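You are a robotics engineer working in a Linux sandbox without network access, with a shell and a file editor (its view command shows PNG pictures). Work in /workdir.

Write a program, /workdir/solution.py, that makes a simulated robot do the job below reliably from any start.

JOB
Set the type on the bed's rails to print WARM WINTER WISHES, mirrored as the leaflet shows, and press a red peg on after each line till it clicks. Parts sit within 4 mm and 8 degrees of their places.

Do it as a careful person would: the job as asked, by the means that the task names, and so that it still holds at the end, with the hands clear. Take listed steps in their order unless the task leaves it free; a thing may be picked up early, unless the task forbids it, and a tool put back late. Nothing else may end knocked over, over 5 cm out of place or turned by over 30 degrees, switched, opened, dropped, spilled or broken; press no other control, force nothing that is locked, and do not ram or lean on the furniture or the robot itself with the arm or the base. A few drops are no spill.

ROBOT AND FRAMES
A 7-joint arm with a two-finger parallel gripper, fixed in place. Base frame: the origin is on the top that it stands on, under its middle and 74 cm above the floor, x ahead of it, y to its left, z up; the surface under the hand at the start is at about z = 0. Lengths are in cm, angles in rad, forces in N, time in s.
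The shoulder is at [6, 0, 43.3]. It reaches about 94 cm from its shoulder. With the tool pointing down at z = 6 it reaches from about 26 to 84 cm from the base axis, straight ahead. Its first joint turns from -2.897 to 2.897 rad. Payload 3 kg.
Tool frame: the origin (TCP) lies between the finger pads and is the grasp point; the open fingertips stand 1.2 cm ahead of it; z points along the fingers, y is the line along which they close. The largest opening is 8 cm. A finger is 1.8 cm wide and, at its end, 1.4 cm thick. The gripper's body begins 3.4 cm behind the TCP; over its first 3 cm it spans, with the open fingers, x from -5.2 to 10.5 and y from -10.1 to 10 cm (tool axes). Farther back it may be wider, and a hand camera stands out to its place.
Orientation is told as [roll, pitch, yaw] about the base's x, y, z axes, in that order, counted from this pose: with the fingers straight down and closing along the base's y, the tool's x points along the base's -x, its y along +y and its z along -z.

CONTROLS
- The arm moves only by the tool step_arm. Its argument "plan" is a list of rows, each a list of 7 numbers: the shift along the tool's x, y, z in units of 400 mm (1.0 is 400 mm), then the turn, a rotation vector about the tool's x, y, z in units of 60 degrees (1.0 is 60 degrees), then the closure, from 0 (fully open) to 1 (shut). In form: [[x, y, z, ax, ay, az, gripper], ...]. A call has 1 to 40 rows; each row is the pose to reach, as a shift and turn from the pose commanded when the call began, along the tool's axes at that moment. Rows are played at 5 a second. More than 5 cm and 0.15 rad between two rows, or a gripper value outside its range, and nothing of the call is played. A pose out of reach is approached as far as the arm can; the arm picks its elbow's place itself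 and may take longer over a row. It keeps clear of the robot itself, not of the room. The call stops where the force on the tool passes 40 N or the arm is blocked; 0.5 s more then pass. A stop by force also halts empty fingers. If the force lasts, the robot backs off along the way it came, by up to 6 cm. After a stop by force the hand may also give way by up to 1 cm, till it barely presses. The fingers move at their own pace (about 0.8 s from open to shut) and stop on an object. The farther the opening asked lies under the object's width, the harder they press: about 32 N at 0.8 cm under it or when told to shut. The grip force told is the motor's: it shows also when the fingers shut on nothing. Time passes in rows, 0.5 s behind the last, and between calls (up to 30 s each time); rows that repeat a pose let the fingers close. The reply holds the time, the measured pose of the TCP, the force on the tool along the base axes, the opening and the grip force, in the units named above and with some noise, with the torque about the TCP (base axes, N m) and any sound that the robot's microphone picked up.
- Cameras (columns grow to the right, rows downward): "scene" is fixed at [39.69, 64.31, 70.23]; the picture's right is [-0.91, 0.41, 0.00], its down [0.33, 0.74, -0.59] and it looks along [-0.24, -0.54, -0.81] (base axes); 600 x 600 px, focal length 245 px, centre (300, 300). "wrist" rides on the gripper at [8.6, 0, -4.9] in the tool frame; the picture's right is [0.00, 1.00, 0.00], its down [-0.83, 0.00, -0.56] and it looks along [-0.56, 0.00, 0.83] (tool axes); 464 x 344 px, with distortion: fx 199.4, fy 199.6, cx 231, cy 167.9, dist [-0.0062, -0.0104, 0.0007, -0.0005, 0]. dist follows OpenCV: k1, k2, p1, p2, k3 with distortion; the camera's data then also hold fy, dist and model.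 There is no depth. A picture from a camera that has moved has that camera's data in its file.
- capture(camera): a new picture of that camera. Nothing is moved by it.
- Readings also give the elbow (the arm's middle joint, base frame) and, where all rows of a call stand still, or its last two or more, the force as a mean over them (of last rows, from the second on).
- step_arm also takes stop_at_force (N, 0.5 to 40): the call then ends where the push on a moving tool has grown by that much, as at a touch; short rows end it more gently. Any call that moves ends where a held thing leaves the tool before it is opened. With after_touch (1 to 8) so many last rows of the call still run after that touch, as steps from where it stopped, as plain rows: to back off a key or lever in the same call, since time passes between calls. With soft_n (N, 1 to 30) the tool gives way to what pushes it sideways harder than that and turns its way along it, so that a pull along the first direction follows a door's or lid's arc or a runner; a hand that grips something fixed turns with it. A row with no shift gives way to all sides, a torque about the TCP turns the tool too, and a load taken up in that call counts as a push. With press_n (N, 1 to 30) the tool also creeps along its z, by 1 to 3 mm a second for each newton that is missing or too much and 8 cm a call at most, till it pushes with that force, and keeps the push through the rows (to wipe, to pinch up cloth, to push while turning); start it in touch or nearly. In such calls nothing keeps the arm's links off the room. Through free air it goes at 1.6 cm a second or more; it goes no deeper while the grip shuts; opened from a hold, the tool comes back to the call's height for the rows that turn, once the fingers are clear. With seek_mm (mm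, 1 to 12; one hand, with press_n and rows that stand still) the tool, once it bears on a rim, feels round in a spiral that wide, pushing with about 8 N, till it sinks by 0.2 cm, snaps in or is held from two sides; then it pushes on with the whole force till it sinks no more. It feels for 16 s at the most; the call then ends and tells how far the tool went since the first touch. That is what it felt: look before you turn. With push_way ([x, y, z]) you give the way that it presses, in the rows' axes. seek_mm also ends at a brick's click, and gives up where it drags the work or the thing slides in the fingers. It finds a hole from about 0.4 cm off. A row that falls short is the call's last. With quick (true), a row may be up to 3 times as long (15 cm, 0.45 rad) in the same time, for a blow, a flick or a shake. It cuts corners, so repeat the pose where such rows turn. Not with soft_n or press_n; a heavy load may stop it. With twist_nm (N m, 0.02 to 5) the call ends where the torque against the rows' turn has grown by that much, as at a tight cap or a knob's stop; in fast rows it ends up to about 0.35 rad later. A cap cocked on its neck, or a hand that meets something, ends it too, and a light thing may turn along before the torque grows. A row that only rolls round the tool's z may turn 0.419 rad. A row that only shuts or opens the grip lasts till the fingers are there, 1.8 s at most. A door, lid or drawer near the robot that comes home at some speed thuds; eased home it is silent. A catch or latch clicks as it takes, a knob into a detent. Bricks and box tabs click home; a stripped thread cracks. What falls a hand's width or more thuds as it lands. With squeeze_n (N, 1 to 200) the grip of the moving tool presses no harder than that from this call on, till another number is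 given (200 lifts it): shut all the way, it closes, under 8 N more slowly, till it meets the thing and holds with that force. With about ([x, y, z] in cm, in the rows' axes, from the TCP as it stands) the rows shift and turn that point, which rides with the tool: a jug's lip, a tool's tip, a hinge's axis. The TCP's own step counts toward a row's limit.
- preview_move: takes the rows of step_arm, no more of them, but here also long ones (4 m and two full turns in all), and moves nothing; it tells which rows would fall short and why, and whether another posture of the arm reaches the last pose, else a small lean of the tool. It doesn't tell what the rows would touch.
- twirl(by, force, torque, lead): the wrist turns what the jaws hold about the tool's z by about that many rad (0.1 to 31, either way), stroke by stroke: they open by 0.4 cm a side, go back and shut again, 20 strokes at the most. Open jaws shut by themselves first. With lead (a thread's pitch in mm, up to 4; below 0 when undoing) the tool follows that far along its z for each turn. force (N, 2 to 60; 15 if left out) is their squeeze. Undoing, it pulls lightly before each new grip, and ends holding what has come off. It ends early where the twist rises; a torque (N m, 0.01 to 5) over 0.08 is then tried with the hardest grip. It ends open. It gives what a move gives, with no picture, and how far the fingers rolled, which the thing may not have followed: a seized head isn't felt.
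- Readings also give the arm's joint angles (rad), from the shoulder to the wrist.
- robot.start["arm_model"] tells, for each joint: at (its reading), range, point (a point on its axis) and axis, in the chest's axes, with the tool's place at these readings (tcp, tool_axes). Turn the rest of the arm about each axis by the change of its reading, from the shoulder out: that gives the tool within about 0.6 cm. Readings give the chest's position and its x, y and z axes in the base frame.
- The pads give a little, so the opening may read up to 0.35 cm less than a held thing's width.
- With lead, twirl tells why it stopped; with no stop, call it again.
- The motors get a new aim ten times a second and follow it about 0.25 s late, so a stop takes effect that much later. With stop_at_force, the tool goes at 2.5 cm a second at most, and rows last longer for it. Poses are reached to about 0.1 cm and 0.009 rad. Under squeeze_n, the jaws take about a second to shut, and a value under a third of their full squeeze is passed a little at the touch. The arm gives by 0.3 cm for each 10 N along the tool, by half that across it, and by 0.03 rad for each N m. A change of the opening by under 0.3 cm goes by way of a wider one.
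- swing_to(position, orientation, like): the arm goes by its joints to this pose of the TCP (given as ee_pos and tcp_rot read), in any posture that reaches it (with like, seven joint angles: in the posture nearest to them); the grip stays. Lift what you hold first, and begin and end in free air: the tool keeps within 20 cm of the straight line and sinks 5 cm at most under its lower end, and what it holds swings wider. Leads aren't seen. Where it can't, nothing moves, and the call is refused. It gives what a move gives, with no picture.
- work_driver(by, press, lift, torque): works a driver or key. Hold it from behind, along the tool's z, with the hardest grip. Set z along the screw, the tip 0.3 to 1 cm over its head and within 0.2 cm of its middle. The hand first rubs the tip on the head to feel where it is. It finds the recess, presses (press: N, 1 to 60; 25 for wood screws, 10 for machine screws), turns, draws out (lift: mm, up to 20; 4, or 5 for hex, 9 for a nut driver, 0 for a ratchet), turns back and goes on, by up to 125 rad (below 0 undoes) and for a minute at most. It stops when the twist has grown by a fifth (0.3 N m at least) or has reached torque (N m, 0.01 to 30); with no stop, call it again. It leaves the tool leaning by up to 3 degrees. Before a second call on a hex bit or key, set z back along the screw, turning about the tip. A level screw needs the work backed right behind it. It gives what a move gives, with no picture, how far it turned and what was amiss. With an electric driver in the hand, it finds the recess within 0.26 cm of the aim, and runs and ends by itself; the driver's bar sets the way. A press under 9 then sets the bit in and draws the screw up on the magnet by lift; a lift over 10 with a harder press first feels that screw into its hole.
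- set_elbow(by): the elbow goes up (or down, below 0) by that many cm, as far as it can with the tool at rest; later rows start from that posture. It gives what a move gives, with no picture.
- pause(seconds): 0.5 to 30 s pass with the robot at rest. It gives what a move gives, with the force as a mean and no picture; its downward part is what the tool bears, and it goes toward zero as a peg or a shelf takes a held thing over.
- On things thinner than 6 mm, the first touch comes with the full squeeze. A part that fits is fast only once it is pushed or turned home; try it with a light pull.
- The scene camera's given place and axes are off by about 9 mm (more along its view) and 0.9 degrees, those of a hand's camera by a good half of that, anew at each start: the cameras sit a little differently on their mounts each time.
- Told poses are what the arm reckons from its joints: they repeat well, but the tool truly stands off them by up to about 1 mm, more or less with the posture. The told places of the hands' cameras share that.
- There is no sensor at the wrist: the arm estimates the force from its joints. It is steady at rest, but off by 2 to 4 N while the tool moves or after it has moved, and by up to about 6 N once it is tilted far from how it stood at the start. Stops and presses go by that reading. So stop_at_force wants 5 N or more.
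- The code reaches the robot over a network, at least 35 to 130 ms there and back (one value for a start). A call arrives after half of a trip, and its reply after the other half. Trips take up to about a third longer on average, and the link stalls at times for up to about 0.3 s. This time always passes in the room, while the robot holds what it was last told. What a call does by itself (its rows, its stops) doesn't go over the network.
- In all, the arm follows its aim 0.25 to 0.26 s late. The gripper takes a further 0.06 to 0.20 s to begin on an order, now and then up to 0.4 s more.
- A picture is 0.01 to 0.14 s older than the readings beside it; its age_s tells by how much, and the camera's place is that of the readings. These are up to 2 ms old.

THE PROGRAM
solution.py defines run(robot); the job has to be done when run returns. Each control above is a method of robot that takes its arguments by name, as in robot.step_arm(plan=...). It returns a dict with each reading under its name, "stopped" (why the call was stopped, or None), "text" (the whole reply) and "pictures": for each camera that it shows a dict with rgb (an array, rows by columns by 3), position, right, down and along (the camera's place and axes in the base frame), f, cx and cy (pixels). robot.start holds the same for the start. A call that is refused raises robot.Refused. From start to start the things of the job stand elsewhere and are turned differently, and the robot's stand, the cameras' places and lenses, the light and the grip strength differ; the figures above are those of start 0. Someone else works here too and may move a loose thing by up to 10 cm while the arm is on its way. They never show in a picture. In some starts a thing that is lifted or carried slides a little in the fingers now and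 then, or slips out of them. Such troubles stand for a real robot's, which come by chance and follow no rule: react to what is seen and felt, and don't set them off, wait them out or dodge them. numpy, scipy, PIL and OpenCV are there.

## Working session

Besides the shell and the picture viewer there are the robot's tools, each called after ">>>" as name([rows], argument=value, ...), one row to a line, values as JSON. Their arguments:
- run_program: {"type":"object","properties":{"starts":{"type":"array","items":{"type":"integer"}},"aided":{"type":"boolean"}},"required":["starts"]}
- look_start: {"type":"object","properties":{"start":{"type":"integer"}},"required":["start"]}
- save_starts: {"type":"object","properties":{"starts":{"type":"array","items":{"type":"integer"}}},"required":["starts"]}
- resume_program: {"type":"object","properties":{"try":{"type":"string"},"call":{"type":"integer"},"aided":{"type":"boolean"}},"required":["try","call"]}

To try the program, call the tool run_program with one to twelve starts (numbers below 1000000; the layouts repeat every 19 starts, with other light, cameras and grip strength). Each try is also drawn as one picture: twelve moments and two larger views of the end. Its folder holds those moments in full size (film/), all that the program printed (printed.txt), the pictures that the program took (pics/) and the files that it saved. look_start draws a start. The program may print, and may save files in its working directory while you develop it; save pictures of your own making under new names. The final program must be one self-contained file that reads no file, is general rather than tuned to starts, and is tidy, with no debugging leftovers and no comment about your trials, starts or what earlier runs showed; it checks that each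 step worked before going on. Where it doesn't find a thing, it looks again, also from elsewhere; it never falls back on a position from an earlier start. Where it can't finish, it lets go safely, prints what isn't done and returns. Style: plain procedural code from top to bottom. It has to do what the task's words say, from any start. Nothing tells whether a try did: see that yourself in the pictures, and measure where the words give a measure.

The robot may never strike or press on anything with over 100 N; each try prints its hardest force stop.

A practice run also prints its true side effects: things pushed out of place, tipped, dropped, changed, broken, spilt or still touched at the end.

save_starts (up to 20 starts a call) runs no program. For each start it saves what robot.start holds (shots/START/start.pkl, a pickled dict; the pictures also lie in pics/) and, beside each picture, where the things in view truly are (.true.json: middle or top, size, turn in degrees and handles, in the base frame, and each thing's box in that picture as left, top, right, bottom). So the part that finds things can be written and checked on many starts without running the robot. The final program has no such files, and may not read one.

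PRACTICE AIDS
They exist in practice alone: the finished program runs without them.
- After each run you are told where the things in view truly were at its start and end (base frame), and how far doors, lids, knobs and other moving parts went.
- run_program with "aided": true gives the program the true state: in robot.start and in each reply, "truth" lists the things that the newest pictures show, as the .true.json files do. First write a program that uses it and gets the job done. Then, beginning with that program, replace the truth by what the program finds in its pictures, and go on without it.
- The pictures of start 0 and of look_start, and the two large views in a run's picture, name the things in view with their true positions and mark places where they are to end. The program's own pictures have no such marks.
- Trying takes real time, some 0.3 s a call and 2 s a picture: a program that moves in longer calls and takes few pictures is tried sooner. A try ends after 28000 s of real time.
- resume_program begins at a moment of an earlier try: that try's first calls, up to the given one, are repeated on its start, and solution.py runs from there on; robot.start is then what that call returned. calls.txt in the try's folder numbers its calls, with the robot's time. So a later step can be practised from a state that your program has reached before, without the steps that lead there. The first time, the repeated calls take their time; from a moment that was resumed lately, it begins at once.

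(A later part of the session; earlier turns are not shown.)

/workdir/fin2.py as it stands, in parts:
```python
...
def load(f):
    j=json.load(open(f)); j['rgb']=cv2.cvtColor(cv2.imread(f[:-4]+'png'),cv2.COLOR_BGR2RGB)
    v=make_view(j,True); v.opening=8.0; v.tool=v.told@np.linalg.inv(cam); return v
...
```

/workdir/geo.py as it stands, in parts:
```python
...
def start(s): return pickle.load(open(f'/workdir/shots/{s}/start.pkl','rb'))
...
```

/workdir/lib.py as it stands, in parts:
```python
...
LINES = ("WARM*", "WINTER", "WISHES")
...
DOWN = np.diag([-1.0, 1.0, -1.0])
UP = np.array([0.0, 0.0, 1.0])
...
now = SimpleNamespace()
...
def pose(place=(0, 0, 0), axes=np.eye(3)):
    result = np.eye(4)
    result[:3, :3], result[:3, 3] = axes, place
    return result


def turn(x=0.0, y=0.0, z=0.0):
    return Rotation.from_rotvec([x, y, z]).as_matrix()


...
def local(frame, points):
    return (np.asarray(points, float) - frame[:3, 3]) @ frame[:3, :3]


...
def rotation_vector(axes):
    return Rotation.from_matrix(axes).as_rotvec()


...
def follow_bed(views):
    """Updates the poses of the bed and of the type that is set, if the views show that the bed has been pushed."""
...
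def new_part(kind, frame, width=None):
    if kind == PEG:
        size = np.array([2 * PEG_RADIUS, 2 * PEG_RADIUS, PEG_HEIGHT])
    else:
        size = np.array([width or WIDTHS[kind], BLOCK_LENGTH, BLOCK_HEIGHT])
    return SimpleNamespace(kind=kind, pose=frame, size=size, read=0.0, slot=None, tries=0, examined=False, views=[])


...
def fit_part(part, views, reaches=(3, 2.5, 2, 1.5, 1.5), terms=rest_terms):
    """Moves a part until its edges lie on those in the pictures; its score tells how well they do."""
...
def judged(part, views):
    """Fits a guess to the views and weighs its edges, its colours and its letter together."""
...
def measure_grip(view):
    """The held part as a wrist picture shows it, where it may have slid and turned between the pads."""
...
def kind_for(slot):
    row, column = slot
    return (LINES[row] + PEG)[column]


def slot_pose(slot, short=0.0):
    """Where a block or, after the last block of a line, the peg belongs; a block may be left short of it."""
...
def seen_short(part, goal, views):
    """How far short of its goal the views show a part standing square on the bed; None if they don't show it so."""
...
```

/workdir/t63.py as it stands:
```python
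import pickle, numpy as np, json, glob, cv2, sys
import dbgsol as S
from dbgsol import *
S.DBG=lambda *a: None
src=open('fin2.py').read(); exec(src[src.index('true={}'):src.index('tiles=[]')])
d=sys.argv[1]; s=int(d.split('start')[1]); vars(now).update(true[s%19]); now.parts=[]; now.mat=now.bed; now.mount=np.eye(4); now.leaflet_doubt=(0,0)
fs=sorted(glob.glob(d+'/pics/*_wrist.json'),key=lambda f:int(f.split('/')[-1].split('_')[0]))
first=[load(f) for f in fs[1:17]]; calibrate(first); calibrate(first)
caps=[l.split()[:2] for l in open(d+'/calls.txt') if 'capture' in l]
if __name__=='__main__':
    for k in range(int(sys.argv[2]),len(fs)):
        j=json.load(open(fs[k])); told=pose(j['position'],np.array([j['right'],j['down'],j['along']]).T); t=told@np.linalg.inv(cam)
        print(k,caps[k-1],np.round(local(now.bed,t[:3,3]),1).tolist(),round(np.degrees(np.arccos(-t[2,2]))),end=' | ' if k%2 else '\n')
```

```bash
cd /workdir && export OMP_NUM_THREADS=1 OPENBLAS_NUM_THREADS=1; sed -i 's/np.arccos(-t\[2,2\])/np.arccos(min(1,-t[2,2]))/' t63.py; python3 t63.py runs/039_start740 17 | sed "s/'//g"
```

```text
17 [35, 48.1] [-22.2, 13.6, 8.0] 0 | 18 [42, 59.2] [-1.5, 1.0, 7.9] 0
19 [51, 71.0] [5.3, 4.8, 9.2] 2 | 20 [54, 75.6] [-33.7, -2.1, 8.0] 0
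21 [60, 84.7] [-4.2, 1.0, 7.8] 0 | 22 [71, 98.6] [3.4, 4.9, 9.3] 1
23 [74, 102.8] [-28.3, -16.4, 7.1] 1 | 24 [80, 111.9] [-6.5, 1.0, 8.0] 1
25 [89, 123.4] [0.4, 4.8, 9.2] 2 | 26 [94, 133.3] [23.5, -2.9, 8.0] 17
27 [99, 139.2] [23.7, -3.1, 7.0] 17 | 28 [101, 142.6] [-2.0, -19.5, 5.0] 16
29 [106, 150.0] [-2.0, -19.5, 7.2] 16 | 30 [108, 153.3] [-1.9, -19.7, 7.1] 0
31 [115, 165.2] [-8.7, 1.0, 7.9] 0 | 32 [124, 178.0] [-1.6, 4.8, 9.2] 1
33 [126, 179.8] [-2.5, -11.6, 7.4] 0 | 34 [134, 193.2] [-11.2, 0.9, 8.2] 0
35 [143, 203.9] [-4.1, 4.8, 9.5] 0 | 36 [145, 206.9] [33.0, 10.4, 8.1] 0
37 [152, 216.5] [-1.4, -3.9, 8.0] 1 | 38 [165, 233.6] [5.5, -0.1, 9.2] 0
39 [167, 236.3] [-28.8, -3.4, 8.1] 0 | 40 [173, 244.7] [-4.1, -3.9, 7.9] 0
41 [182, 256.2] [2.9, -0.1, 9.2] 1 | 42 [184, 259.0] [-12.0, 17.1, 8.1] 1
43 [191, 269.1] [-5.5, -3.9, 7.9] 1 | 44 [200, 280.3] [1.5, -0.0, 9.1] 0
45 [202, 282.4] [-0.1, 19.3, 9.6] 4 | 46 [205, 286.6] [2.5, 20.9, 13.5] 5
47 [207, 289.6] [3.2, 22.6, 10.1] 5 | 48 [209, 302.1] [-30.5, 21.1, 10.4] 10
49 [211, 304.9] [-31.0, 19.5, 10.1] 5 | 50 [213, 308.0] [-27.6, 17.6, 9.6] 10
51 [218, 328.0] [-29.7, 20.8, 7.2] 0 | 52 [223, 335.5] [-28.9, 20.3, 6.3] 11
53 [225, 338.8] [-15.9, -13.9, 5.5] 0 | 54 [230, 345.6] [-15.9, -13.9, 7.3] 0
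55 [232, 350.5] [2.5, 20.9, 7.1] 9 | 56 [237, 358.2] [2.5, 20.8, 6.0] 9
57 [239, 361.8] [-1.9, -14.0, 5.0] 9 | 58 [244, 368.8] [-1.9, -14.0, 7.0] 9
59 [246, 371.3] [-17.1, -11.2, 9.9] 4 | 60 [248, 374.1] [-17.6, -14.3, 10.3] 5
61 [250, 377.1] [-15.9, -15.7, 10.2] 5 | 62 [252, 387.2] [-3.8, -16.5, 9.8] 4
63 [254, 390.2] [-0.9, -15.3, 10.2] 5 | 64 [256, 393.0] [-0.4, -13.1, 10.2] 5
65 [258, 405.1] [-15.9, -13.9, 7.0] 9 | 66 [263, 411.9] [-15.9, -13.8, 6.0] 9
67 [265, 415.5] [-16.2, -14.5, 5.1] 49 | 68 [270, 422.8] [-16.2, -14.5, 7.2] 49
69 [272, 425.2] [-16.4, -14.6, 7.1] 0 | 70 [278, 434.6] [-7.5, -3.9, 8.1] 1
71 [287, 445.4] [-0.5, 0.1, 9.3] 1 | 72 [290, 450.1] [22.7, 17.2, 8.1] 1
73 [298, 461.3] [-10.0, -4.0, 8.0] 0 | 74 [307, 472.7] [-2.7, -0.0, 9.2] 1
75 [309, 475.7] [-36.6, 8.5, 7.1] 9 | 76 [314, 482.5] [-36.6, 8.5, 6.0] 9
77 [316, 485.3] [-16.0, -13.9, 5.2] 8 | 78 [321, 493.2] [-16.0, -13.9, 7.2] 8
79 [323, 496.4] [-16.0, -13.7, 7.2] 1 | 80 [330, 507.5] [-11.9, -3.9, 8.0] 1
81 [339, 518.7] [-5.0, -0.0, 9.2] 0 | 82 [341, 521.4] [30.2, 0.7, 8.1] 34
83 [346, 527.7] [30.1, 0.5, 7.0] 34 | 84 [348, 531.9] [-10.1, -14.6, 5.0] 33
85 [353, 538.7] [-10.1, -14.6, 7.0] 33 | 86 [356, 544.5] [-9.9, -14.0, 7.1] 1
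87 [363, 556.6] [-1.5, -8.7, 8.0] 0 | 88 [372, 567.9] [5.5, -4.8, 9.2] 1
89 [375, 572.4] [37.8, 4.1, 6.8] 18 | 90 [380, 578.5] [38.0, 4.2, 5.8] 18
91 [383, 582.9] [17.9, 10.1, 5.7] 18 | 92 [388, 589.5] [18.0, 10.0, 7.7] 18
93 [390, 591.0] [17.8, 10.3, 8.1] 1 | 94 [397, 600.0] [-4.1, -8.7, 8.0] 0
95 [410, 616.7] [2.9, -4.9, 9.2] 1 | 96 [415, 628.0] [11.5, 19.9, 7.7] 6
97 [420, 634.0] [11.5, 20.0, 6.7] 4 | 98 [423, 638.8] [-9.7, -13.9, 5.4] 14
99 [428, 645.6] [-9.7, -13.9, 7.2] 14 | 100 [430, 649.3] [-9.9, -13.8, 7.1] 0
101 [436, 657.9] [-5.6, -8.8, 8.1] 0 | 102 [445, 669.0] [1.5, -4.9, 9.3] 1
103 [448, 674.2] [16.5, 18.1, 8.0] 1 | 104 [458, 694.9] [-7.6, -8.8, 8.0] 1
105 [467, 706.7] [-0.6, -4.8, 9.1] 3 | 106 [469, 709.7] [-26.5, -8.0, 8.0] 0
107 [471, 711.4] [-26.4, -8.0, 19.2] 4 | 108 [473, 714.1] [-24.3, -7.1, 19.1] 5
109 [475, 716.2] [-21.6, -10.9, 9.9] 4 | 110 [477, 719.3] [-18.5, -10.7, 10.2] 5
111 [479, 722.3] [-17.3, -8.9, 10.3] 5 | 112 [481, 734.8] [-18.9, -9.7, 7.7] 51
113 [484, 743.0] [-19.1, -9.1, 7.6] 17 | 114 [489, 750.3] [-19.0, -9.4, 6.7] 24
115 [491, 755.4] [-16.8, -19.1, 5.3] 50 | 116 [496, 761.9] [-16.8, -19.1, 7.4] 50
117 [498, 764.4] [-16.9, -19.1, 7.2] 0 | 118 [504, 771.9] [-9.7, -8.8, 8.1] 0
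119 [513, 783.4] [-2.6, -4.8, 9.2] 1 | 120 [516, 789.4] [-2.0, -13.8, 7.0] 9
121 [521, 795.6] [-2.0, -13.9, 5.9] 9 | 122 [524, 800.5] [-2.2, -14.4, 5.4] 49
123 [529, 807.9] [-2.3, -14.4, 7.1] 49 | 124 [531, 810.6] [-2.2, -14.8, 7.1] 0
125 [537, 819.4] [-11.8, -8.7, 8.1] 1 | 126 [546, 830.4] [-4.5, -4.8, 9.2] 0
127 [548, 832.2] [-1.2, 0.4, 13.2] 1 | 128 [550, 835.9] [0.0, 5.9, 10.6] 24
129 [552, 838.7] [1.1, 0.8, 13.1] 1 | 130 [554, 840.5] [3.8, 5.7, 11.9] 4
131 [556, 844.3] [0.9, 6.7, 12.3] 5 | 132 [558, 845.8] [-4.2, 8.0, 11.9] 4
133 [560, 849.0] [-5.7, 5.3, 12.3] 5 | 134 [562, 850.7] [-7.4, 1.4, 11.9] 3
135 [564, 854.0] [-5.7, -1.3, 12.2] 5 | 136 [566, 856.1] [-3.4, -5.5, 11.9] 4
137 [568, 859.3] [-0.3, -6.4, 12.2] 5 | 138 [570, 862.0] [-6.9, -6.5, 11.9] 4
139 [572, 865.2] [-3.8, -6.4, 12.2] 5 | 140 [574, 867.9] [-6.3, -2.4, 11.9] 4
141 [576, 871.1] [-3.3, -1.3, 12.3] 5 | 142 [578, 874.1] [-2.8, 0.9, 12.3] 5
143 [581, 881.6] [-7.5, 0.6, 9.6] 25 | 144 [588, 894.2] [-7.3, -1.5, 11.9] 4
145 [590, 897.5] [-4.1, -1.5, 12.2] 5 | 146 [592, 900.5] [-3.0, 0.4, 12.3] 5
147 [597, 936.6] [0.1, 7.8, 22.5] 6 | 148 [600, 940.9] [-0.4, 1.1, 13.1] 0
149 [602, 944.1] [2.9, 2.5, 11.7] 9 | 150 [604, 946.0] [-11.6, 19.7, 14.8] 7
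151 [606, 948.6] [-9.9, -11.8, 16.4] 12 | 152 [608, 950.5] [-30.7, -8.5, 16.5] 12
153 [610, 952.3] [-34.4, 7.5, 16.5] 13 | 154 [612, 953.8] [-29.3, 21.5, 15.2] 18
155 [614, 955.8] [-8.7, 20.9, 15.6] 10 | 156 [616, 957.7] [13.3, 20.8, 15.7] 9
157 [618, 959.6] [35.7, 20.9, 15.2] 18 | 158 [620, 960.9] [39.0, 8.3, 15.3] 27
159 [622, 963.0] [30.3, 1.6, 13.2] 41 | 160 [624, 965.4] [11.4, -12.0, 16.6] 13
161 [626, 968.3] [13.7, 20.9, 14.7] 7 | 162 [628, 978.8] [-6.7, 2.3, 11.8] 4
163 [630, 981.8] [-6.1, -0.8, 12.3] 5 | 164 [632, 984.8] [-4.0, -1.6, 12.2] 5
165 [634, 1017.0] [-0.9, 2.2, 14.2] 4 | 166 [636, 1020.1] [-0.8, 5.5, 14.6] 5
167 [638, 1023.2] [1.0, 6.7, 14.6] 5 | 168 [640, 1025.3] [-4.3, 8.0, 14.2] 4
169 [642, 1028.5] [-5.6, 5.2, 14.5] 5 | 170 [644, 1031.6] [-4.8, 3.3, 14.5] 5
171 [646, 1034.3] [-2.9, -6.5, 14.3] 4 | 172 [648, 1037.5] [0.2, -6.4, 14.5] 5
173 [650, 1040.6] [1.5, -4.6, 14.5] 5 | 174 [652, 1043.4] [0.7, -3.9, 14.2] 4
175 [654, 1046.7] [-1.4, -6.2, 14.5] 5 | 176 [656, 1050.0] [-3.5, -6.0, 14.5] 5
177 [658, 1053.8] [-7.4, -5.5, 14.2] 4 | 178 [660, 1056.7] [-4.4, -6.4, 14.5] 5
179 [662, 1060.0] [-2.7, -5.2, 14.5] 5 | 180 [666, 1068.6] [0.5, 7.8, 22.5] 6
181 [668, 1071.7] [-0.8, -0.7, 13.1] 1 | 182 [670, 1075.0] [-3.9, 4.3, 10.6] 24
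183 [672, 1077.6] [-12.8, 21.2, 14.7] 7 | 184 [674, 1080.5] [-13.9, -11.8, 16.4] 12
185 [676, 1082.5] [-34.9, -8.4, 16.4] 12 | 186 [678, 1083.9] [-36.1, 4.8, 16.8] 2
187 [680, 1085.5] [-30.8, 16.6, 15.6] 11 | 188 [682, 1087.3] [-12.3, 20.9, 15.6] 9
189 [684, 1089.2] [9.7, 20.6, 15.7] 10 | 190 [686, 1091.1] [29.2, 21.1, 15.1] 18
191 [688, 1092.6] [29.6, 8.4, 15.3] 27 | 192 [690, 1093.9] [22.2, -1.3, 13.3] 41
193 [692, 1095.6] [7.1, -12.0, 16.5] 12 | 194 [694, 1098.4] [12.6, 18.4, 14.7] 7
195 [696, 1105.4] [-7.7, -0.6, 11.8] 4 | 196 [698, 1108.3] [-4.5, -1.7, 12.2] 5
197 [700, 1111.3] [-2.7, -0.4, 12.2] 5 | 198 [704, 1130.2] [0.3, 7.8, 22.4] 7
```

```bash
cd /workdir && export OMP_NUM_THREADS=1 OPENBLAS_NUM_THREADS=1; cat > t64.py <<'E'
from t63 import *
bed0=now.bed.copy()
def show(*a): print('   ',*[np.round(x,2).tolist() if isinstance(x,(np.ndarray,float)) else x for x in a])
S.DBG=show
order=[(r,c) for r in range(3) for c in range(len(LINES[r]))]
rel=[19,22,25,32,35,38,41,44,71,74,81,88,95,102,105,119,126]
for k,slot in zip(rel,order):
    p=new_part(kind_for(slot),slot_pose(slot)); p.slot=slot; now.parts.append(p)
    v=load(fs[k]); v.opening=3.5
    keep=[q.pose for q in now.parts]
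    print(k,slot,end=''); follow_bed([v]); now.bed=bed0
    for q,a in zip(now.parts,keep): q.pose=a
views=[load(fs[k]) for k in (127,128,129)]
follow_bed(views)
print(local(bed0,now.bed[:3,3]))
for p in list(now.parts):
    S.DBG=lambda *a: None
    print(p.slot,p.kind,seen_short(p,slot_pose(p.slot),views))
t=[cv2.cvtColor(load(fs[k]).rgb,cv2.COLOR_RGB2BGR) for k in (127,128,129,140,143,144)]
cv2.imwrite('a.png',np.vstack([np.hstack(t[:3]),np.hstack(t[3:])]))
E
python3 t64.py runs/039_start740
```

```text
19 (0, 0)    bed [-0.0, 0.07] 0.06 59 0.31
22 (0, 1)    bed [0.34, 0.15] -0.3 59 0.37
25 (0, 2)    bed [0.31, 0.08] -0.2 43 0.17
32 (0, 3)    bed [0.33, 0.14] -0.43 63 0.33
35 (0, 4)    bed [0.07, 0.05] -0.51 67 0.14
38 (1, 0)    bed [0.24, -0.03] -0.54 53 0.52
41 (1, 1)    bed [0.28, -0.05] -0.53 81 0.47
44 (1, 2)    bed [0.27, -0.01] -0.51 62 0.39
71 (1, 3)    bed [0.56, 0.08] -0.59 39 0.34
74 (1, 4)    bed [0.07, -0.05] -0.66 41 0.17
81 (1, 5)    bed [0.11, -0.04] -0.78 40 0.13
88 (2, 0)    bed [0.35, 0.09] -0.92 47 0.25
95 (2, 1)    bed [0.37, 0.05] -0.86 44 0.3
102 (2, 2)    bed [0.18, -0.03] -0.64 53 0.35
105 (2, 3)    bed [0.46, -0.04] -0.88 40 0.25
119 (2, 4)    bed [0.15, 0.02] -0.67 43 0.21
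126 (2, 5)    bed [0.22, -0.05] -0.61 45 0.2
    bed [0.26, -0.02] -0.51 214 0.37
[ 0.25606664 -0.02152894  0.        ]
(0, 0) W 0.05935382716113815
(0, 1) A 0.087070390823724
(0, 2) R 0.2521220833944665
(0, 3) M 0.14575761637125467
(0, 4) * 0.2911825722007609
(1, 0) W 0.07368150787129887
(1, 1) I 0.07288890363953103
(1, 2) N 0.09961322414005995
(1, 3) T 0.12836167458069933
(1, 4) E 0.17246461464010407
(1, 5) R 0.33912451222190776
(2, 0) W 0.05102588315482899
(2, 1) I 0.060406562872479794
(2, 2) S 0.04911482124982237
(2, 3) H 0.24728898098128868
(2, 4) E 0.12962727979994437
(2, 5) S 0.32221196518054185
```

View /workdir/a.png

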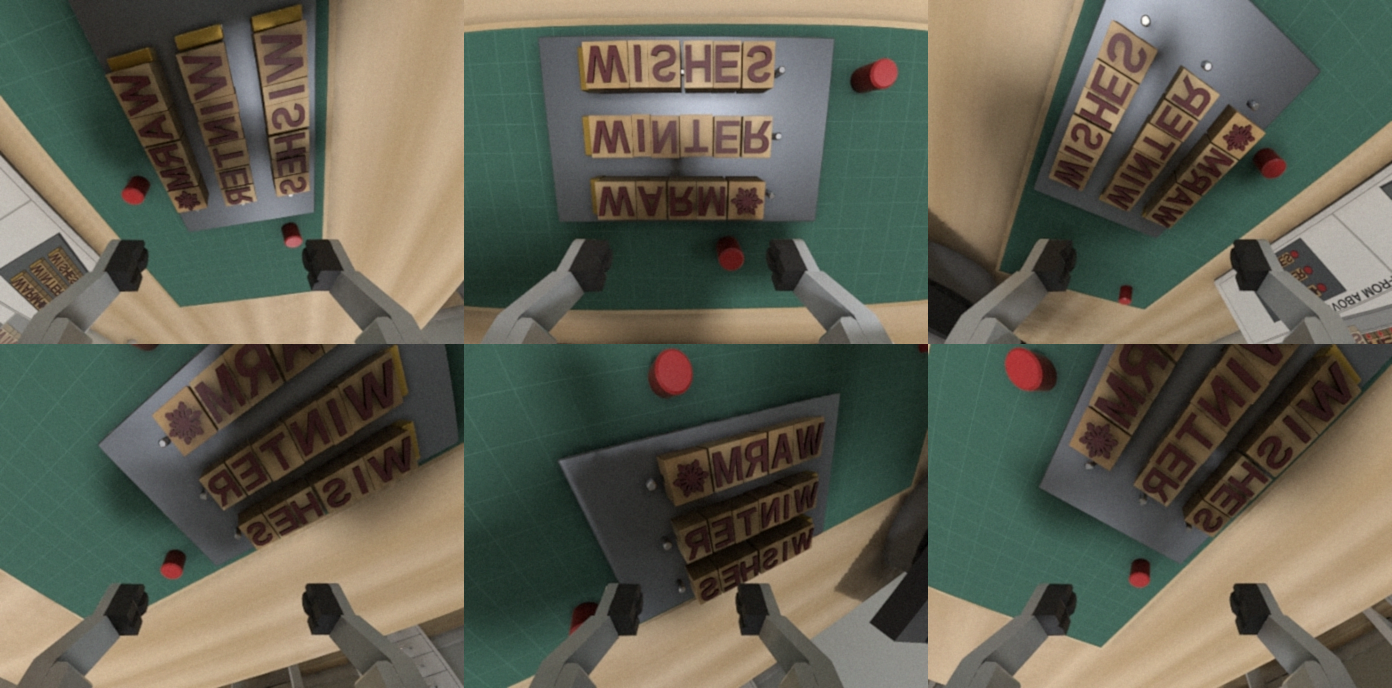

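```bash
cd /workdir && export OMP_NUM_THREADS=1 OPENBLAS_NUM_THREADS=1; cat > t65.py <<'E'
from t63 import *
t=[]
for k in (20,21,22,24):
    v=load(fs[k]); t.append(cv2.cvtColor(v.rgb,cv2.COLOR_RGB2BGR))
for k,kind in ((21,'A'),(24,'R')):
    v=load(fs[k]); now.tool=v.tool; now.grip=pose((0,0,0.9),turn(z=np.pi)@DOWN)
    for way in (0,np.pi):
        now.grip=np.linalg.inv(pose(0.9*UP,turn(z=way)@DOWN))
        now.held=new_part(kind,now.tool@now.grip)
        if now.held.pose[:3,0]@now.bed[:3,0]>0: break
    seen=measure_grip(v); g=np.linalg.inv(now.tool)@seen.pose
    print(kind,seen.score,g[:3,3],np.degrees(rotation_vector((g@np.linalg.inv(now.grip))[:3,:3])), local(now.bed,seen.pose[:3,3]))
now.held=None
v=load(fs[22]); v.opening=3.4
for slot in ((0,0),(0,1)):
    p=judged(fit_part(new_part(kind_for(slot),slot_pose(slot)),[v],(4,3)),[v]); print(slot,p.worth,local(slot_pose(slot),p.pose[:3,3]))
cv2.imwrite('a.png',np.vstack([np.hstack(t[:2]),np.hstack(t[2:])]))
E
python3 t65.py runs/039_start740; sed -n 54,72p runs/039_start740/calls.txt | tr '\n' ';'; grep -h "slid" runs/03[1-3]_*/log.txt runs/038_*/log.txt | python3 -c "
import sys,re,numpy as np
a=np.array([[float(x) for x in re.findall(r'-?\d+\.\d+',l.split('slid')[1])] for l in sys.stdin])
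print(len(a)); print('x',np.percentile(a[:,0],[0,1,5,25,50,75,95,100])); print('fx',np.percentile(a[:,3],[0,1,5,25,50,75,95,100]))"
```

```text
A 0.5944719230106221 [-0.22925339  0.0231037   0.99590841] [0.04791971 0.68854895 0.02265899] [-4.00160926  1.02794931  6.80919398]
R 0.6294810175832936 [-0.18666528  0.0216761   0.98862417] [-0.01342872  1.5627567  -0.00241424] [-6.33848843  0.97615037  7.02392348]
(0, 0) 0.5456908913626867 [0.2533094  0.0388961  0.00035274]
(0, 1) 0.8626913181650914 [0.20966312 0.07430244 0.00044379]
54 75.6 s capture;55 77.4 s step_arm;56 79.3 s step_arm;57 80.6 s step_arm;58 82.4 s step_arm;59 84.6 s step_arm;60 84.7 s capture;61 85.7 s step_arm;62 86.5 s step_arm;63 88.0 s step_arm;64 88.8 s step_arm;65 91.5 s step_arm;66 92.7 s step_arm;67 93.9 s step_arm;68 94.8 s step_arm;69 97.0 s step_arm;70 98.6 s step_arm;71 98.6 s capture;72 101.6 s step_arm;611
x [-0.28 -0.2  -0.15 -0.04  0.01  0.05  0.1   0.15]
fx [-17.9   -16.56  -13.005  -3.31   -1.6    -0.5     0.78    2.6  ]
```

View /workdir/a.png

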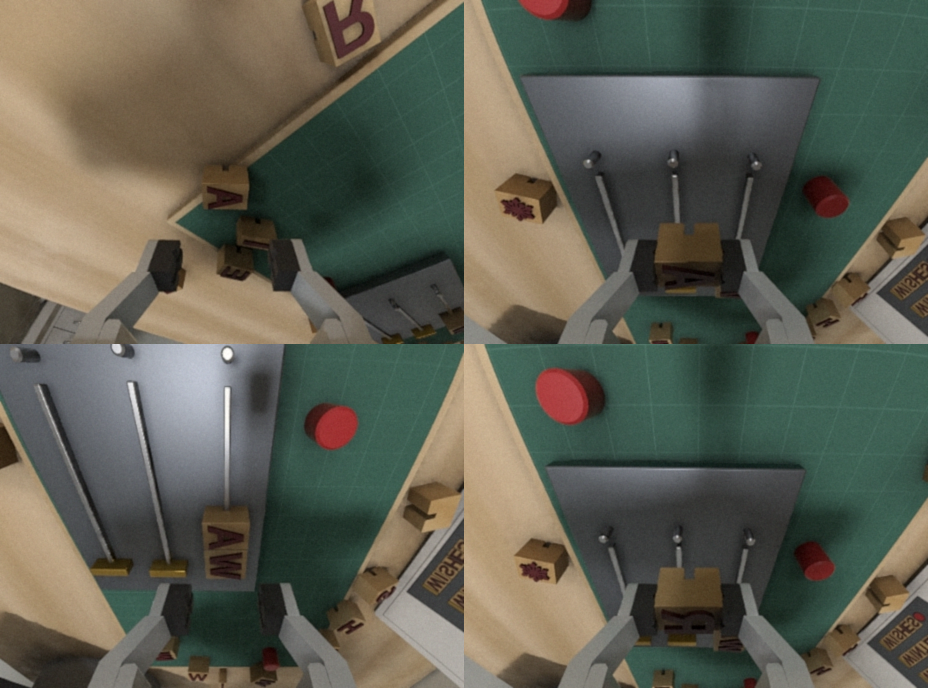

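```bash
cd /workdir && cat > solution.py <<'E'
def run(robot):
    print({k: v for k, v in robot.start.items() if k in ("ee_pos", "tcp_rot", "force", "gripper_width", "stopped")})
E
export OMP_NUM_THREADS=1; python3 - <<'E'
import sys; sys.argv=['','runs/039_start740']
exec(open('t63.py').read().split("if __name__")[0]); print(np.round(now.bed,4).tolist())
E
```

```text
[[-0.7069, 0.7073, 0.0, 44.6562], [-0.7073, -0.7069, -0.0, 16.8836], [-0.0, 0.0, 1.0, 0.0], [0.0, 0.0, 0.0, 1.0]]
```

>>> resume_program(try="039_start740", call=63)

```text
start 740: the program ran to its end; ended at 88 s after 0 calls; force stops 0; side effects: type a1 is still touched; picture: runs/040_start740/film.png
truly, at the start (base frame, cm): letter w block middle [69.7, 23.2, 2.1], turned 96.0 degrees; letter a block middle [66.9, 42.4, 2.1], turned -180.0 degrees; letter r block middle [76.5, 37.0, 1.2], turned 123.0 degrees; letter m block middle [25.5, 2.7, 2.1], turned 51.0 degrees; snowflake block middle [37.9, 27.0, 1.2], turned 28.0 degrees; letter w block middle [23.1, -5.0, 2.1], turned -52.0 degrees; letter i block middle [20.6, -12.5, 1.2], turned 131.0 degrees; letter n block middle [64.9, 13.4, 2.1], turned -23.0 degrees; letter t block middle [80.3, 23.4, 1.2], turned -84.0 degrees; letter e block middle [40.7, -11.5, 2.1], turned -59.0 degrees; letter r block middle [53.0, 48.7, 1.2], turned 124.0 degrees; letter w block middle [28.6, -13.7, 2.1], turned -169.0 degrees; letter i block middle [62.0, 39.8, 2.1], turned -15.0 degrees; letter s block middle [57.6, 0.5, 1.1], turned 150.0 degrees; letter h block middle [45.7, -7.5, 2.1], turned -72.0 degrees; letter e block middle [57.6, 41.4, 2.1], turned 157.0 degrees
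truly, at the end (base frame, cm): letter w block middle [44.1, 9.8, 3.2], turned -135.0 degrees; letter a block middle [46.1, 11.7, 4.0], turned -135.0 degrees; letter r block middle [76.5, 37.0, 1.2], turned 123.0 degrees; letter m block middle [25.5, 2.7, 2.1], turned 51.0 degrees; snowflake block middle [37.9, 27.0, 1.2], turned 28.0 degrees; letter w block middle [23.1, -5.0, 2.1], turned -52.0 degrees; letter i block middle [20.6, -12.5, 1.2], turned 131.0 degrees; letter n block middle [64.9, 13.4, 2.1], turned -23.0 degrees; letter t block middle [80.3, 23.4, 1.2], turned -84.0 degrees; letter e block middle [40.7, -11.5, 2.1], turned -59.0 degrees; letter r block middle [53.0, 48.7, 1.2], turned 124.0 degrees; letter w block middle [28.6, -13.7, 2.1], turned -169.0 degrees; letter i block middle [62.0, 39.8, 2.1], turned -15.0 degrees; letter s block middle [57.6, 0.5, 1.1], turned 150.0 degrees; letter h block middle [45.7, -7.5, 2.1], turned -72.0 degrees; letter e block middle [57.6, 41.4, 2.1], turned 157.0 degrees
{'stopped': None, 'ee_pos': [46.26, 11.83, 4.88], 'tcp_rot': [0.007, 0.019, -2.354], 'force': [0.8, -1.4, 0.0], 'gripper_width': 2.92}
```

>>> resume_program(try="039_start740", call=65)

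```text
start 740: the program ran to its end; ended at 92 s after 0 calls; force stops 0; side effects: type a1 is still touched; picture: runs/041_start740/film.png
truly, at the start (base frame, cm): letter w block middle [69.7, 23.2, 2.1], turned 96.0 degrees; letter a block middle [66.9, 42.4, 2.1], turned -180.0 degrees; letter r block middle [76.5, 37.0, 1.2], turned 123.0 degrees; letter m block middle [25.5, 2.7, 2.1], turned 51.0 degrees; snowflake block middle [37.9, 27.0, 1.2], turned 28.0 degrees; letter w block middle [23.1, -5.0, 2.1], turned -52.0 degrees; letter i block middle [20.6, -12.5, 1.2], turned 131.0 degrees; letter n block middle [64.9, 13.4, 2.1], turned -23.0 degrees; letter t block middle [80.3, 23.4, 1.2], turned -84.0 degrees; letter e block middle [40.7, -11.5, 2.1], turned -59.0 degrees; letter r block middle [53.0, 48.7, 1.2], turned 124.0 degrees; letter w block middle [28.6, -13.7, 2.1], turned -169.0 degrees; letter i block middle [62.0, 39.8, 2.1], turned -15.0 degrees; letter s block middle [57.6, 0.5, 1.1], turned 150.0 degrees; letter h block middle [45.7, -7.5, 2.1], turned -72.0 degrees; letter e block middle [57.6, 41.4, 2.1], turned 157.0 degrees
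truly, at the end (base frame, cm): letter w block middle [44.1, 9.8, 3.2], turned -135.0 degrees; letter a block middle [46.0, 11.6, 3.3], turned -135.0 degrees; letter r block middle [76.5, 37.0, 1.2], turned 123.0 degrees; letter m block middle [25.5, 2.7, 2.1], turned 51.0 degrees; snowflake block middle [37.9, 27.0, 1.2], turned 28.0 degrees; letter w block middle [23.1, -5.0, 2.1], turned -52.0 degrees; letter i block middle [20.6, -12.5, 1.2], turned 131.0 degrees; letter n block middle [64.9, 13.4, 2.1], turned -23.0 degrees; letter t block middle [80.3, 23.4, 1.2], turned -84.0 degrees; letter e block middle [40.7, -11.5, 2.1], turned -59.0 degrees; letter r block middle [53.0, 48.7, 1.2], turned 124.0 degrees; letter w block middle [28.6, -13.7, 2.1], turned -169.0 degrees; letter i block middle [62.0, 39.8, 2.1], turned -15.0 degrees; letter s block middle [57.6, 0.5, 1.1], turned 150.0 degrees; letter h block middle [45.7, -7.5, 2.1], turned -72.0 degrees; letter e block middle [57.6, 41.4, 2.1], turned 157.0 degrees
{'stopped': "stopped in row 11: the force on the tool changed by as much as was asked; the commanded pose now lies on the row's line, as far along as the tool got", 'ee_pos': [46.2, 11.74, 4.15], 'tcp_rot': [-0.002, 0.02, -2.353], 'force': [3.5, 0.5, 0.6], 'gripper_width': 2.92}
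```

>>> resume_program(try="039_start740", call=66)

```text
start 740: the program ran to its end; ended at 93 s after 0 calls; force stops 0; side effects: type a1 is still touched; picture: runs/042_start740/film.png
truly, at the start (base frame, cm): letter w block middle [69.7, 23.2, 2.1], turned 96.0 degrees; letter a block middle [66.9, 42.4, 2.1], turned -180.0 degrees; letter r block middle [76.5, 37.0, 1.2], turned 123.0 degrees; letter m block middle [25.5, 2.7, 2.1], turned 51.0 degrees; snowflake block middle [37.9, 27.0, 1.2], turned 28.0 degrees; letter w block middle [23.1, -5.0, 2.1], turned -52.0 degrees; letter i block middle [20.6, -12.5, 1.2], turned 131.0 degrees; letter n block middle [64.9, 13.4, 2.1], turned -23.0 degrees; letter t block middle [80.3, 23.4, 1.2], turned -84.0 degrees; letter e block middle [40.7, -11.5, 2.1], turned -59.0 degrees; letter r block middle [53.0, 48.7, 1.2], turned 124.0 degrees; letter w block middle [28.6, -13.7, 2.1], turned -169.0 degrees; letter i block middle [62.0, 39.8, 2.1], turned -15.0 degrees; letter s block middle [57.6, 0.5, 1.1], turned 150.0 degrees; letter h block middle [45.7, -7.5, 2.1], turned -72.0 degrees; letter e block middle [57.6, 41.4, 2.1], turned 157.0 degrees
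truly, at the end (base frame, cm): letter w block middle [44.1, 9.8, 3.3], turned -135.0 degrees; letter a block middle [46.0, 11.6, 3.4], turned -135.0 degrees; letter r block middle [76.5, 37.0, 1.2], turned 123.0 degrees; letter m block middle [25.5, 2.7, 2.1], turned 51.0 degrees; snowflake block middle [37.9, 27.0, 1.2], turned 28.0 degrees; letter w block middle [23.1, -5.0, 2.1], turned -52.0 degrees; letter i block middle [20.6, -12.5, 1.2], turned 131.0 degrees; letter n block middle [64.9, 13.4, 2.1], turned -23.0 degrees; letter t block middle [80.3, 23.4, 1.2], turned -84.0 degrees; letter e block middle [40.7, -11.5, 2.1], turned -59.0 degrees; letter r block middle [53.0, 48.7, 1.2], turned 124.0 degrees; letter w block middle [28.6, -13.7, 2.1], turned -169.0 degrees; letter i block middle [62.0, 39.8, 2.1], turned -15.0 degrees; letter s block middle [57.6, 0.5, 1.1], turned 150.0 degrees; letter h block middle [45.7, -7.5, 2.1], turned -72.0 degrees; letter e block middle [57.6, 41.4, 2.1], turned 157.0 degrees
{'stopped': None, 'ee_pos': [46.18, 11.72, 4.24], 'tcp_rot': [-0.002, 0.031, -2.351], 'force': [9.3, 6.2, -2.9], 'gripper_width': 2.92}
```

>>> resume_program(try="039_start740", call=68)

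```text
start 740: the program ran to its end; ended at 95 s after 0 calls; force stops 0; side effects: type a1 is still touched; picture: runs/043_start740/film.png
truly, at the start (base frame, cm): letter w block middle [69.7, 23.2, 2.1], turned 96.0 degrees; letter a block middle [66.9, 42.4, 2.1], turned -180.0 degrees; letter r block middle [76.5, 37.0, 1.2], turned 123.0 degrees; letter m block middle [25.5, 2.7, 2.1], turned 51.0 degrees; snowflake block middle [37.9, 27.0, 1.2], turned 28.0 degrees; letter w block middle [23.1, -5.0, 2.1], turned -52.0 degrees; letter i block middle [20.6, -12.5, 1.2], turned 131.0 degrees; letter n block middle [64.9, 13.4, 2.1], turned -23.0 degrees; letter t block middle [80.3, 23.4, 1.2], turned -84.0 degrees; letter e block middle [40.7, -11.5, 2.1], turned -59.0 degrees; letter r block middle [53.0, 48.7, 1.2], turned 124.0 degrees; letter w block middle [28.6, -13.7, 2.1], turned -169.0 degrees; letter i block middle [62.0, 39.8, 2.1], turned -15.0 degrees; letter s block middle [57.6, 0.5, 1.1], turned 150.0 degrees; letter h block middle [45.7, -7.5, 2.1], turned -72.0 degrees; letter e block middle [57.6, 41.4, 2.1], turned 157.0 degrees
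truly, at the end (base frame, cm): letter w block middle [43.9, 9.6, 3.3], turned -135.0 degrees; letter a block middle [45.8, 11.4, 3.4], turned -135.0 degrees; letter r block middle [76.5, 37.0, 1.2], turned 123.0 degrees; letter m block middle [25.4, 2.7, 2.1], turned 51.0 degrees; snowflake block middle [37.9, 27.0, 1.2], turned 28.0 degrees; letter w block middle [23.1, -5.0, 2.1], turned -52.0 degrees; letter i block middle [20.6, -12.5, 1.2], turned 131.0 degrees; letter n block middle [64.9, 13.4, 2.1], turned -23.0 degrees; letter t block middle [80.3, 23.4, 1.2], turned -84.0 degrees; letter e block middle [40.7, -11.5, 2.1], turned -59.0 degrees; letter r block middle [53.0, 48.7, 1.2], turned 124.0 degrees; letter w block middle [28.6, -13.7, 2.1], turned -169.0 degrees; letter i block middle [62.0, 39.8, 2.1], turned -15.0 degrees; letter s block middle [57.6, 0.5, 1.1], turned 150.0 degrees; letter h block middle [45.7, -7.5, 2.1], turned -72.0 degrees; letter e block middle [57.6, 41.4, 2.1], turned 157.0 degrees
{'stopped': None, 'ee_pos': [45.95, 11.53, 4.3], 'tcp_rot': [0.002, 0.031, -2.354], 'force': [11.8, 10.7, -2.2], 'gripper_width': 2.92}
```

```bash
cd /workdir && python3 final.py && cmp solution.py old/solution_039.py && echo restored
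```

```text
unused top ['run']
2097 lines; 0 over 120; max 120
restored
```

```bash
cd /workdir && cat > t66.py <<'E'
import glob,re,numpy as np
num=lambda s:[float(x) for x in re.findall(r'-?\d+\.?\d*(?:e-?\d+)?',s)]
rows=[]
for f in sorted(glob.glob('runs/0[23][0-9]_*/log.txt')):
    if int(f[5:8])<26: continue
    sl=[];dn=None
    for l in open(f):
        t=l.split('] ',1)[1]
        if t.startswith('down'): sl=[]; dn=num(t)
        elif t.startswith('slid'): sl.append(num(t))
        elif t.startswith('placed') and sl:
            w=t.split(); p=num(t[9:]); rows.append((f[5:17],w[1],dn,sl,p)); sl=[]
print(len(rows),np.bincount([len(r[3]) for r in rows]))
one=np.array([(r[3][0][0],r[3][0][3],r[4][2]) for r in rows if len(r[3])==1 and r[4][0]>0.5])
print('single: seen x',np.percentile(one[:,2],[0,1,5,50,95,100]).round(2))
for r in rows:
    if len(r[3])>1: print(r[0],r[1],'dn z%.2f fx%.0f'%(r[2][2],r[2][4]),' '.join('(%.2f z%.2f f%.0f,%.0f,%.0f)'%(s[0],s[2],*s[3:6]) for s in r[3]),'seen %.2f'%r[4][2])
E
python3 t66.py | cut -c1-170 | head -70
```

```text
545 [  0 511   2  32]
single: seen x [-0.19 -0.14 -0.08  0.05  0.16  0.24]
031_start103 W dn z-0.02 fx1 (-0.16 z0.02 f-4,0,-0) (-0.12 z0.05 f-10,1,-3) (-0.10 z0.09 f-12,1,-3) seen -0.03
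031_start12/ W dn z0.04 fx-1 (-0.16 z0.06 f-7,-2,-0) (-0.14 z0.07 f-10,-1,-2) (-0.07 z0.16 f-14,-2,-3) seen -0.04
031_start202 W dn z0.02 fx-0 (-0.22 z0.02 f-2,1,-2) (-0.20 z0.04 f-8,1,-3) (-0.18 z0.06 f-15,-1,-2) seen -0.19
031_start202 A dn z0.16 fx-1 (-0.15 z0.20 f-9,1,-2) (-0.14 z0.24 f-12,2,-2) (-0.07 z0.36 f-16,3,-2) seen -0.26
031_start202 W dn z-0.07 fx-1 (-0.13 z-0.04 f-6,1,-1) (-0.13 z-0.03 f-12,1,-4) (-0.07 z0.03 f-15,1,-4) seen -0.10
031_start263 W dn z-0.02 fx1 (-0.13 z0.00 f-5,1,-1) (-0.13 z0.02 f-9,0,-2) (-0.11 z0.05 f-12,0,-3) seen -0.01
031_start95/ W dn z0.03 fx-1 (-0.15 z0.06 f-6,-0,-2) (-0.14 z0.10 f-10,-1,-2) (-0.14 z0.14 f-15,1,-2) seen -0.16
031_start96/ W dn z-0.03 fx-0 (-0.14 z-0.01 f-5,-1,-1) (-0.14 z0.01 f-14,-3,-2) (-0.09 z0.03 f-16,-2,-2) seen -0.07
031_start96/ A dn z-0.00 fx1 (-0.18 z0.02 f-3,1,-1) (-0.13 z0.08 f-10,0,-2) (-0.10 z0.13 f-13,1,0) seen -0.18
031_start96/ W dn z0.01 fx2 (-0.11 z-0.01 f-4,-1,-2) (-0.10 z0.00 f-8,-1,-2) (-0.09 z0.01 f-12,-1,-3) seen -0.18
031_start97/ W dn z0.00 fx-0 (-0.13 z0.02 f-6,-0,-0) (-0.12 z0.04 f-8,0,-2) (-0.12 z0.06 f-13,-1,-2) seen -0.10
031_start98/ W dn z-0.04 fx0 (-0.16 z-0.01 f-4,-1,-1) (-0.16 z0.03 f-9,-0,-3) (-0.13 z0.08 f-14,-0,-4) seen -0.16
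031_start99/ W dn z0.02 fx1 (-0.11 z0.05 f-4,-1,2) (-0.10 z0.05 f-7,-0,1) (-0.08 z0.10 f-15,0,1) seen -0.07
031_start99/ I dn z0.00 fx0 (-0.13 z0.01 f-4,-1,-0) (-0.08 z0.06 f-10,-1,-1) seen -0.05
032_start101 W dn z-0.02 fx-0 (-0.11 z-0.01 f-4,1,0) (-0.11 z0.01 f-8,0,-1) (-0.10 z0.03 f-11,0,-2) seen -0.13
032_start104 W dn z0.00 fx2 (-0.15 z0.02 f-6,1,1) (-0.15 z0.05 f-10,0,-0) (-0.08 z0.12 f-13,-2,-0) seen -0.12
032_start105 W dn z0.08 fx1 (-0.18 z0.12 f-6,1,-0) (-0.16 z0.14 f-11,2,-1) (-0.10 z0.21 f-15,1,2) seen -0.09
032_start106 W dn z0.01 fx-0 (-0.15 z0.02 f-5,2,2) (-0.14 z0.05 f-11,3,-0) (-0.12 z0.07 f-14,2,-1) seen -0.11
032_start108 A dn z0.08 fx1 (-0.16 z0.16 f-8,4,-0) (-0.15 z0.20 f-14,4,-0) (-0.06 z0.24 f-17,3,-0) seen -0.01
032_start109 W dn z0.03 fx-0 (-0.17 z0.06 f-7,1,-1) (-0.15 z0.09 f-12,-1,-3) (-0.12 z0.13 f-13,-0,-2) seen -0.10
032_start112 W dn z-0.04 fx1 (-0.12 z-0.04 f-4,3,-0) (-0.11 z-0.03 f-8,1,-1) (-0.09 z0.00 f-14,1,-2) seen -0.08
032_start113 W dn z0.02 fx1 (-0.11 z0.04 f-5,-0,-3) (-0.10 z0.06 f-8,-0,-3) (-0.07 z0.10 f-14,0,-3) seen -0.10
033_start109 W dn z0.09 fx0 (-0.18 z0.13 f-10,-1,-1) (-0.14 z0.17 f-15,-0,-2) (-0.05 z0.25 f-14,-0,0) seen -0.01
033_start200 W dn z0.05 fx2 (-0.12 z0.05 f-5,-1,-1) (-0.10 z0.07 f-9,-2,-2) seen -0.10
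033_start207 W dn z-0.01 fx-1 (-0.14 z0.00 f-7,1,-1) (-0.14 z0.02 f-12,-0,-2) (-0.14 z0.04 f-14,1,-3) seen -0.23
033_start207 A dn z-0.14 fx-1 (-0.13 z-0.11 f-4,-0,0) (-0.13 z-0.09 f-8,1,-1) (-0.11 z-0.04 f-14,-0,-1) seen -0.09
033_start207 S dn z0.02 fx-0 (-0.14 z0.01 f-6,1,-1) (-0.11 z0.05 f-11,0,-1) (-0.02 z0.12 f-16,3,-2) seen -0.04
033_start218 W dn z0.04 fx1 (-0.20 z0.08 f-9,0,-2) (-0.20 z0.11 f-14,1,-4) (-0.05 z0.20 f-17,2,-0) seen -0.04
033_start234 A dn z-0.08 fx1 (-0.14 z-0.06 f-5,1,-1) (-0.12 z-0.03 f-8,2,-2) (-0.09 z0.02 f-11,1,-1) seen -0.16
033_start280 W dn z0.06 fx-3 (-0.26 z0.13 f-11,1,-2) (-0.15 z0.23 f-17,2,0) (-0.02 z0.26 f-18,0,-0) seen -0.11
038_start713 W dn z-0.00 fx-2 (-0.13 z0.05 f-7,0,0) (-0.12 z0.07 f-11,-0,-2) (-0.07 z0.08 f-16,1,-3) seen -0.09
038_start716 W dn z0.05 fx-2 (-0.18 z0.09 f-11,0,-1) (-0.16 z0.13 f-17,-1,-2) (-0.03 z0.21 f-18,-0,-2) seen -0.04
038_start727 W dn z0.09 fx0 (-0.22 z0.13 f-1,0,1) (-0.22 z0.12 f-8,0,2) (-0.20 z0.13 f-14,-0,0) seen -0.13
038_start727 A dn z0.20 fx-2 (-0.28 z0.22 f-1,1,0) (-0.26 z0.24 f-9,2,-2) (-0.19 z0.27 f-17,1,-1) seen -0.02
```

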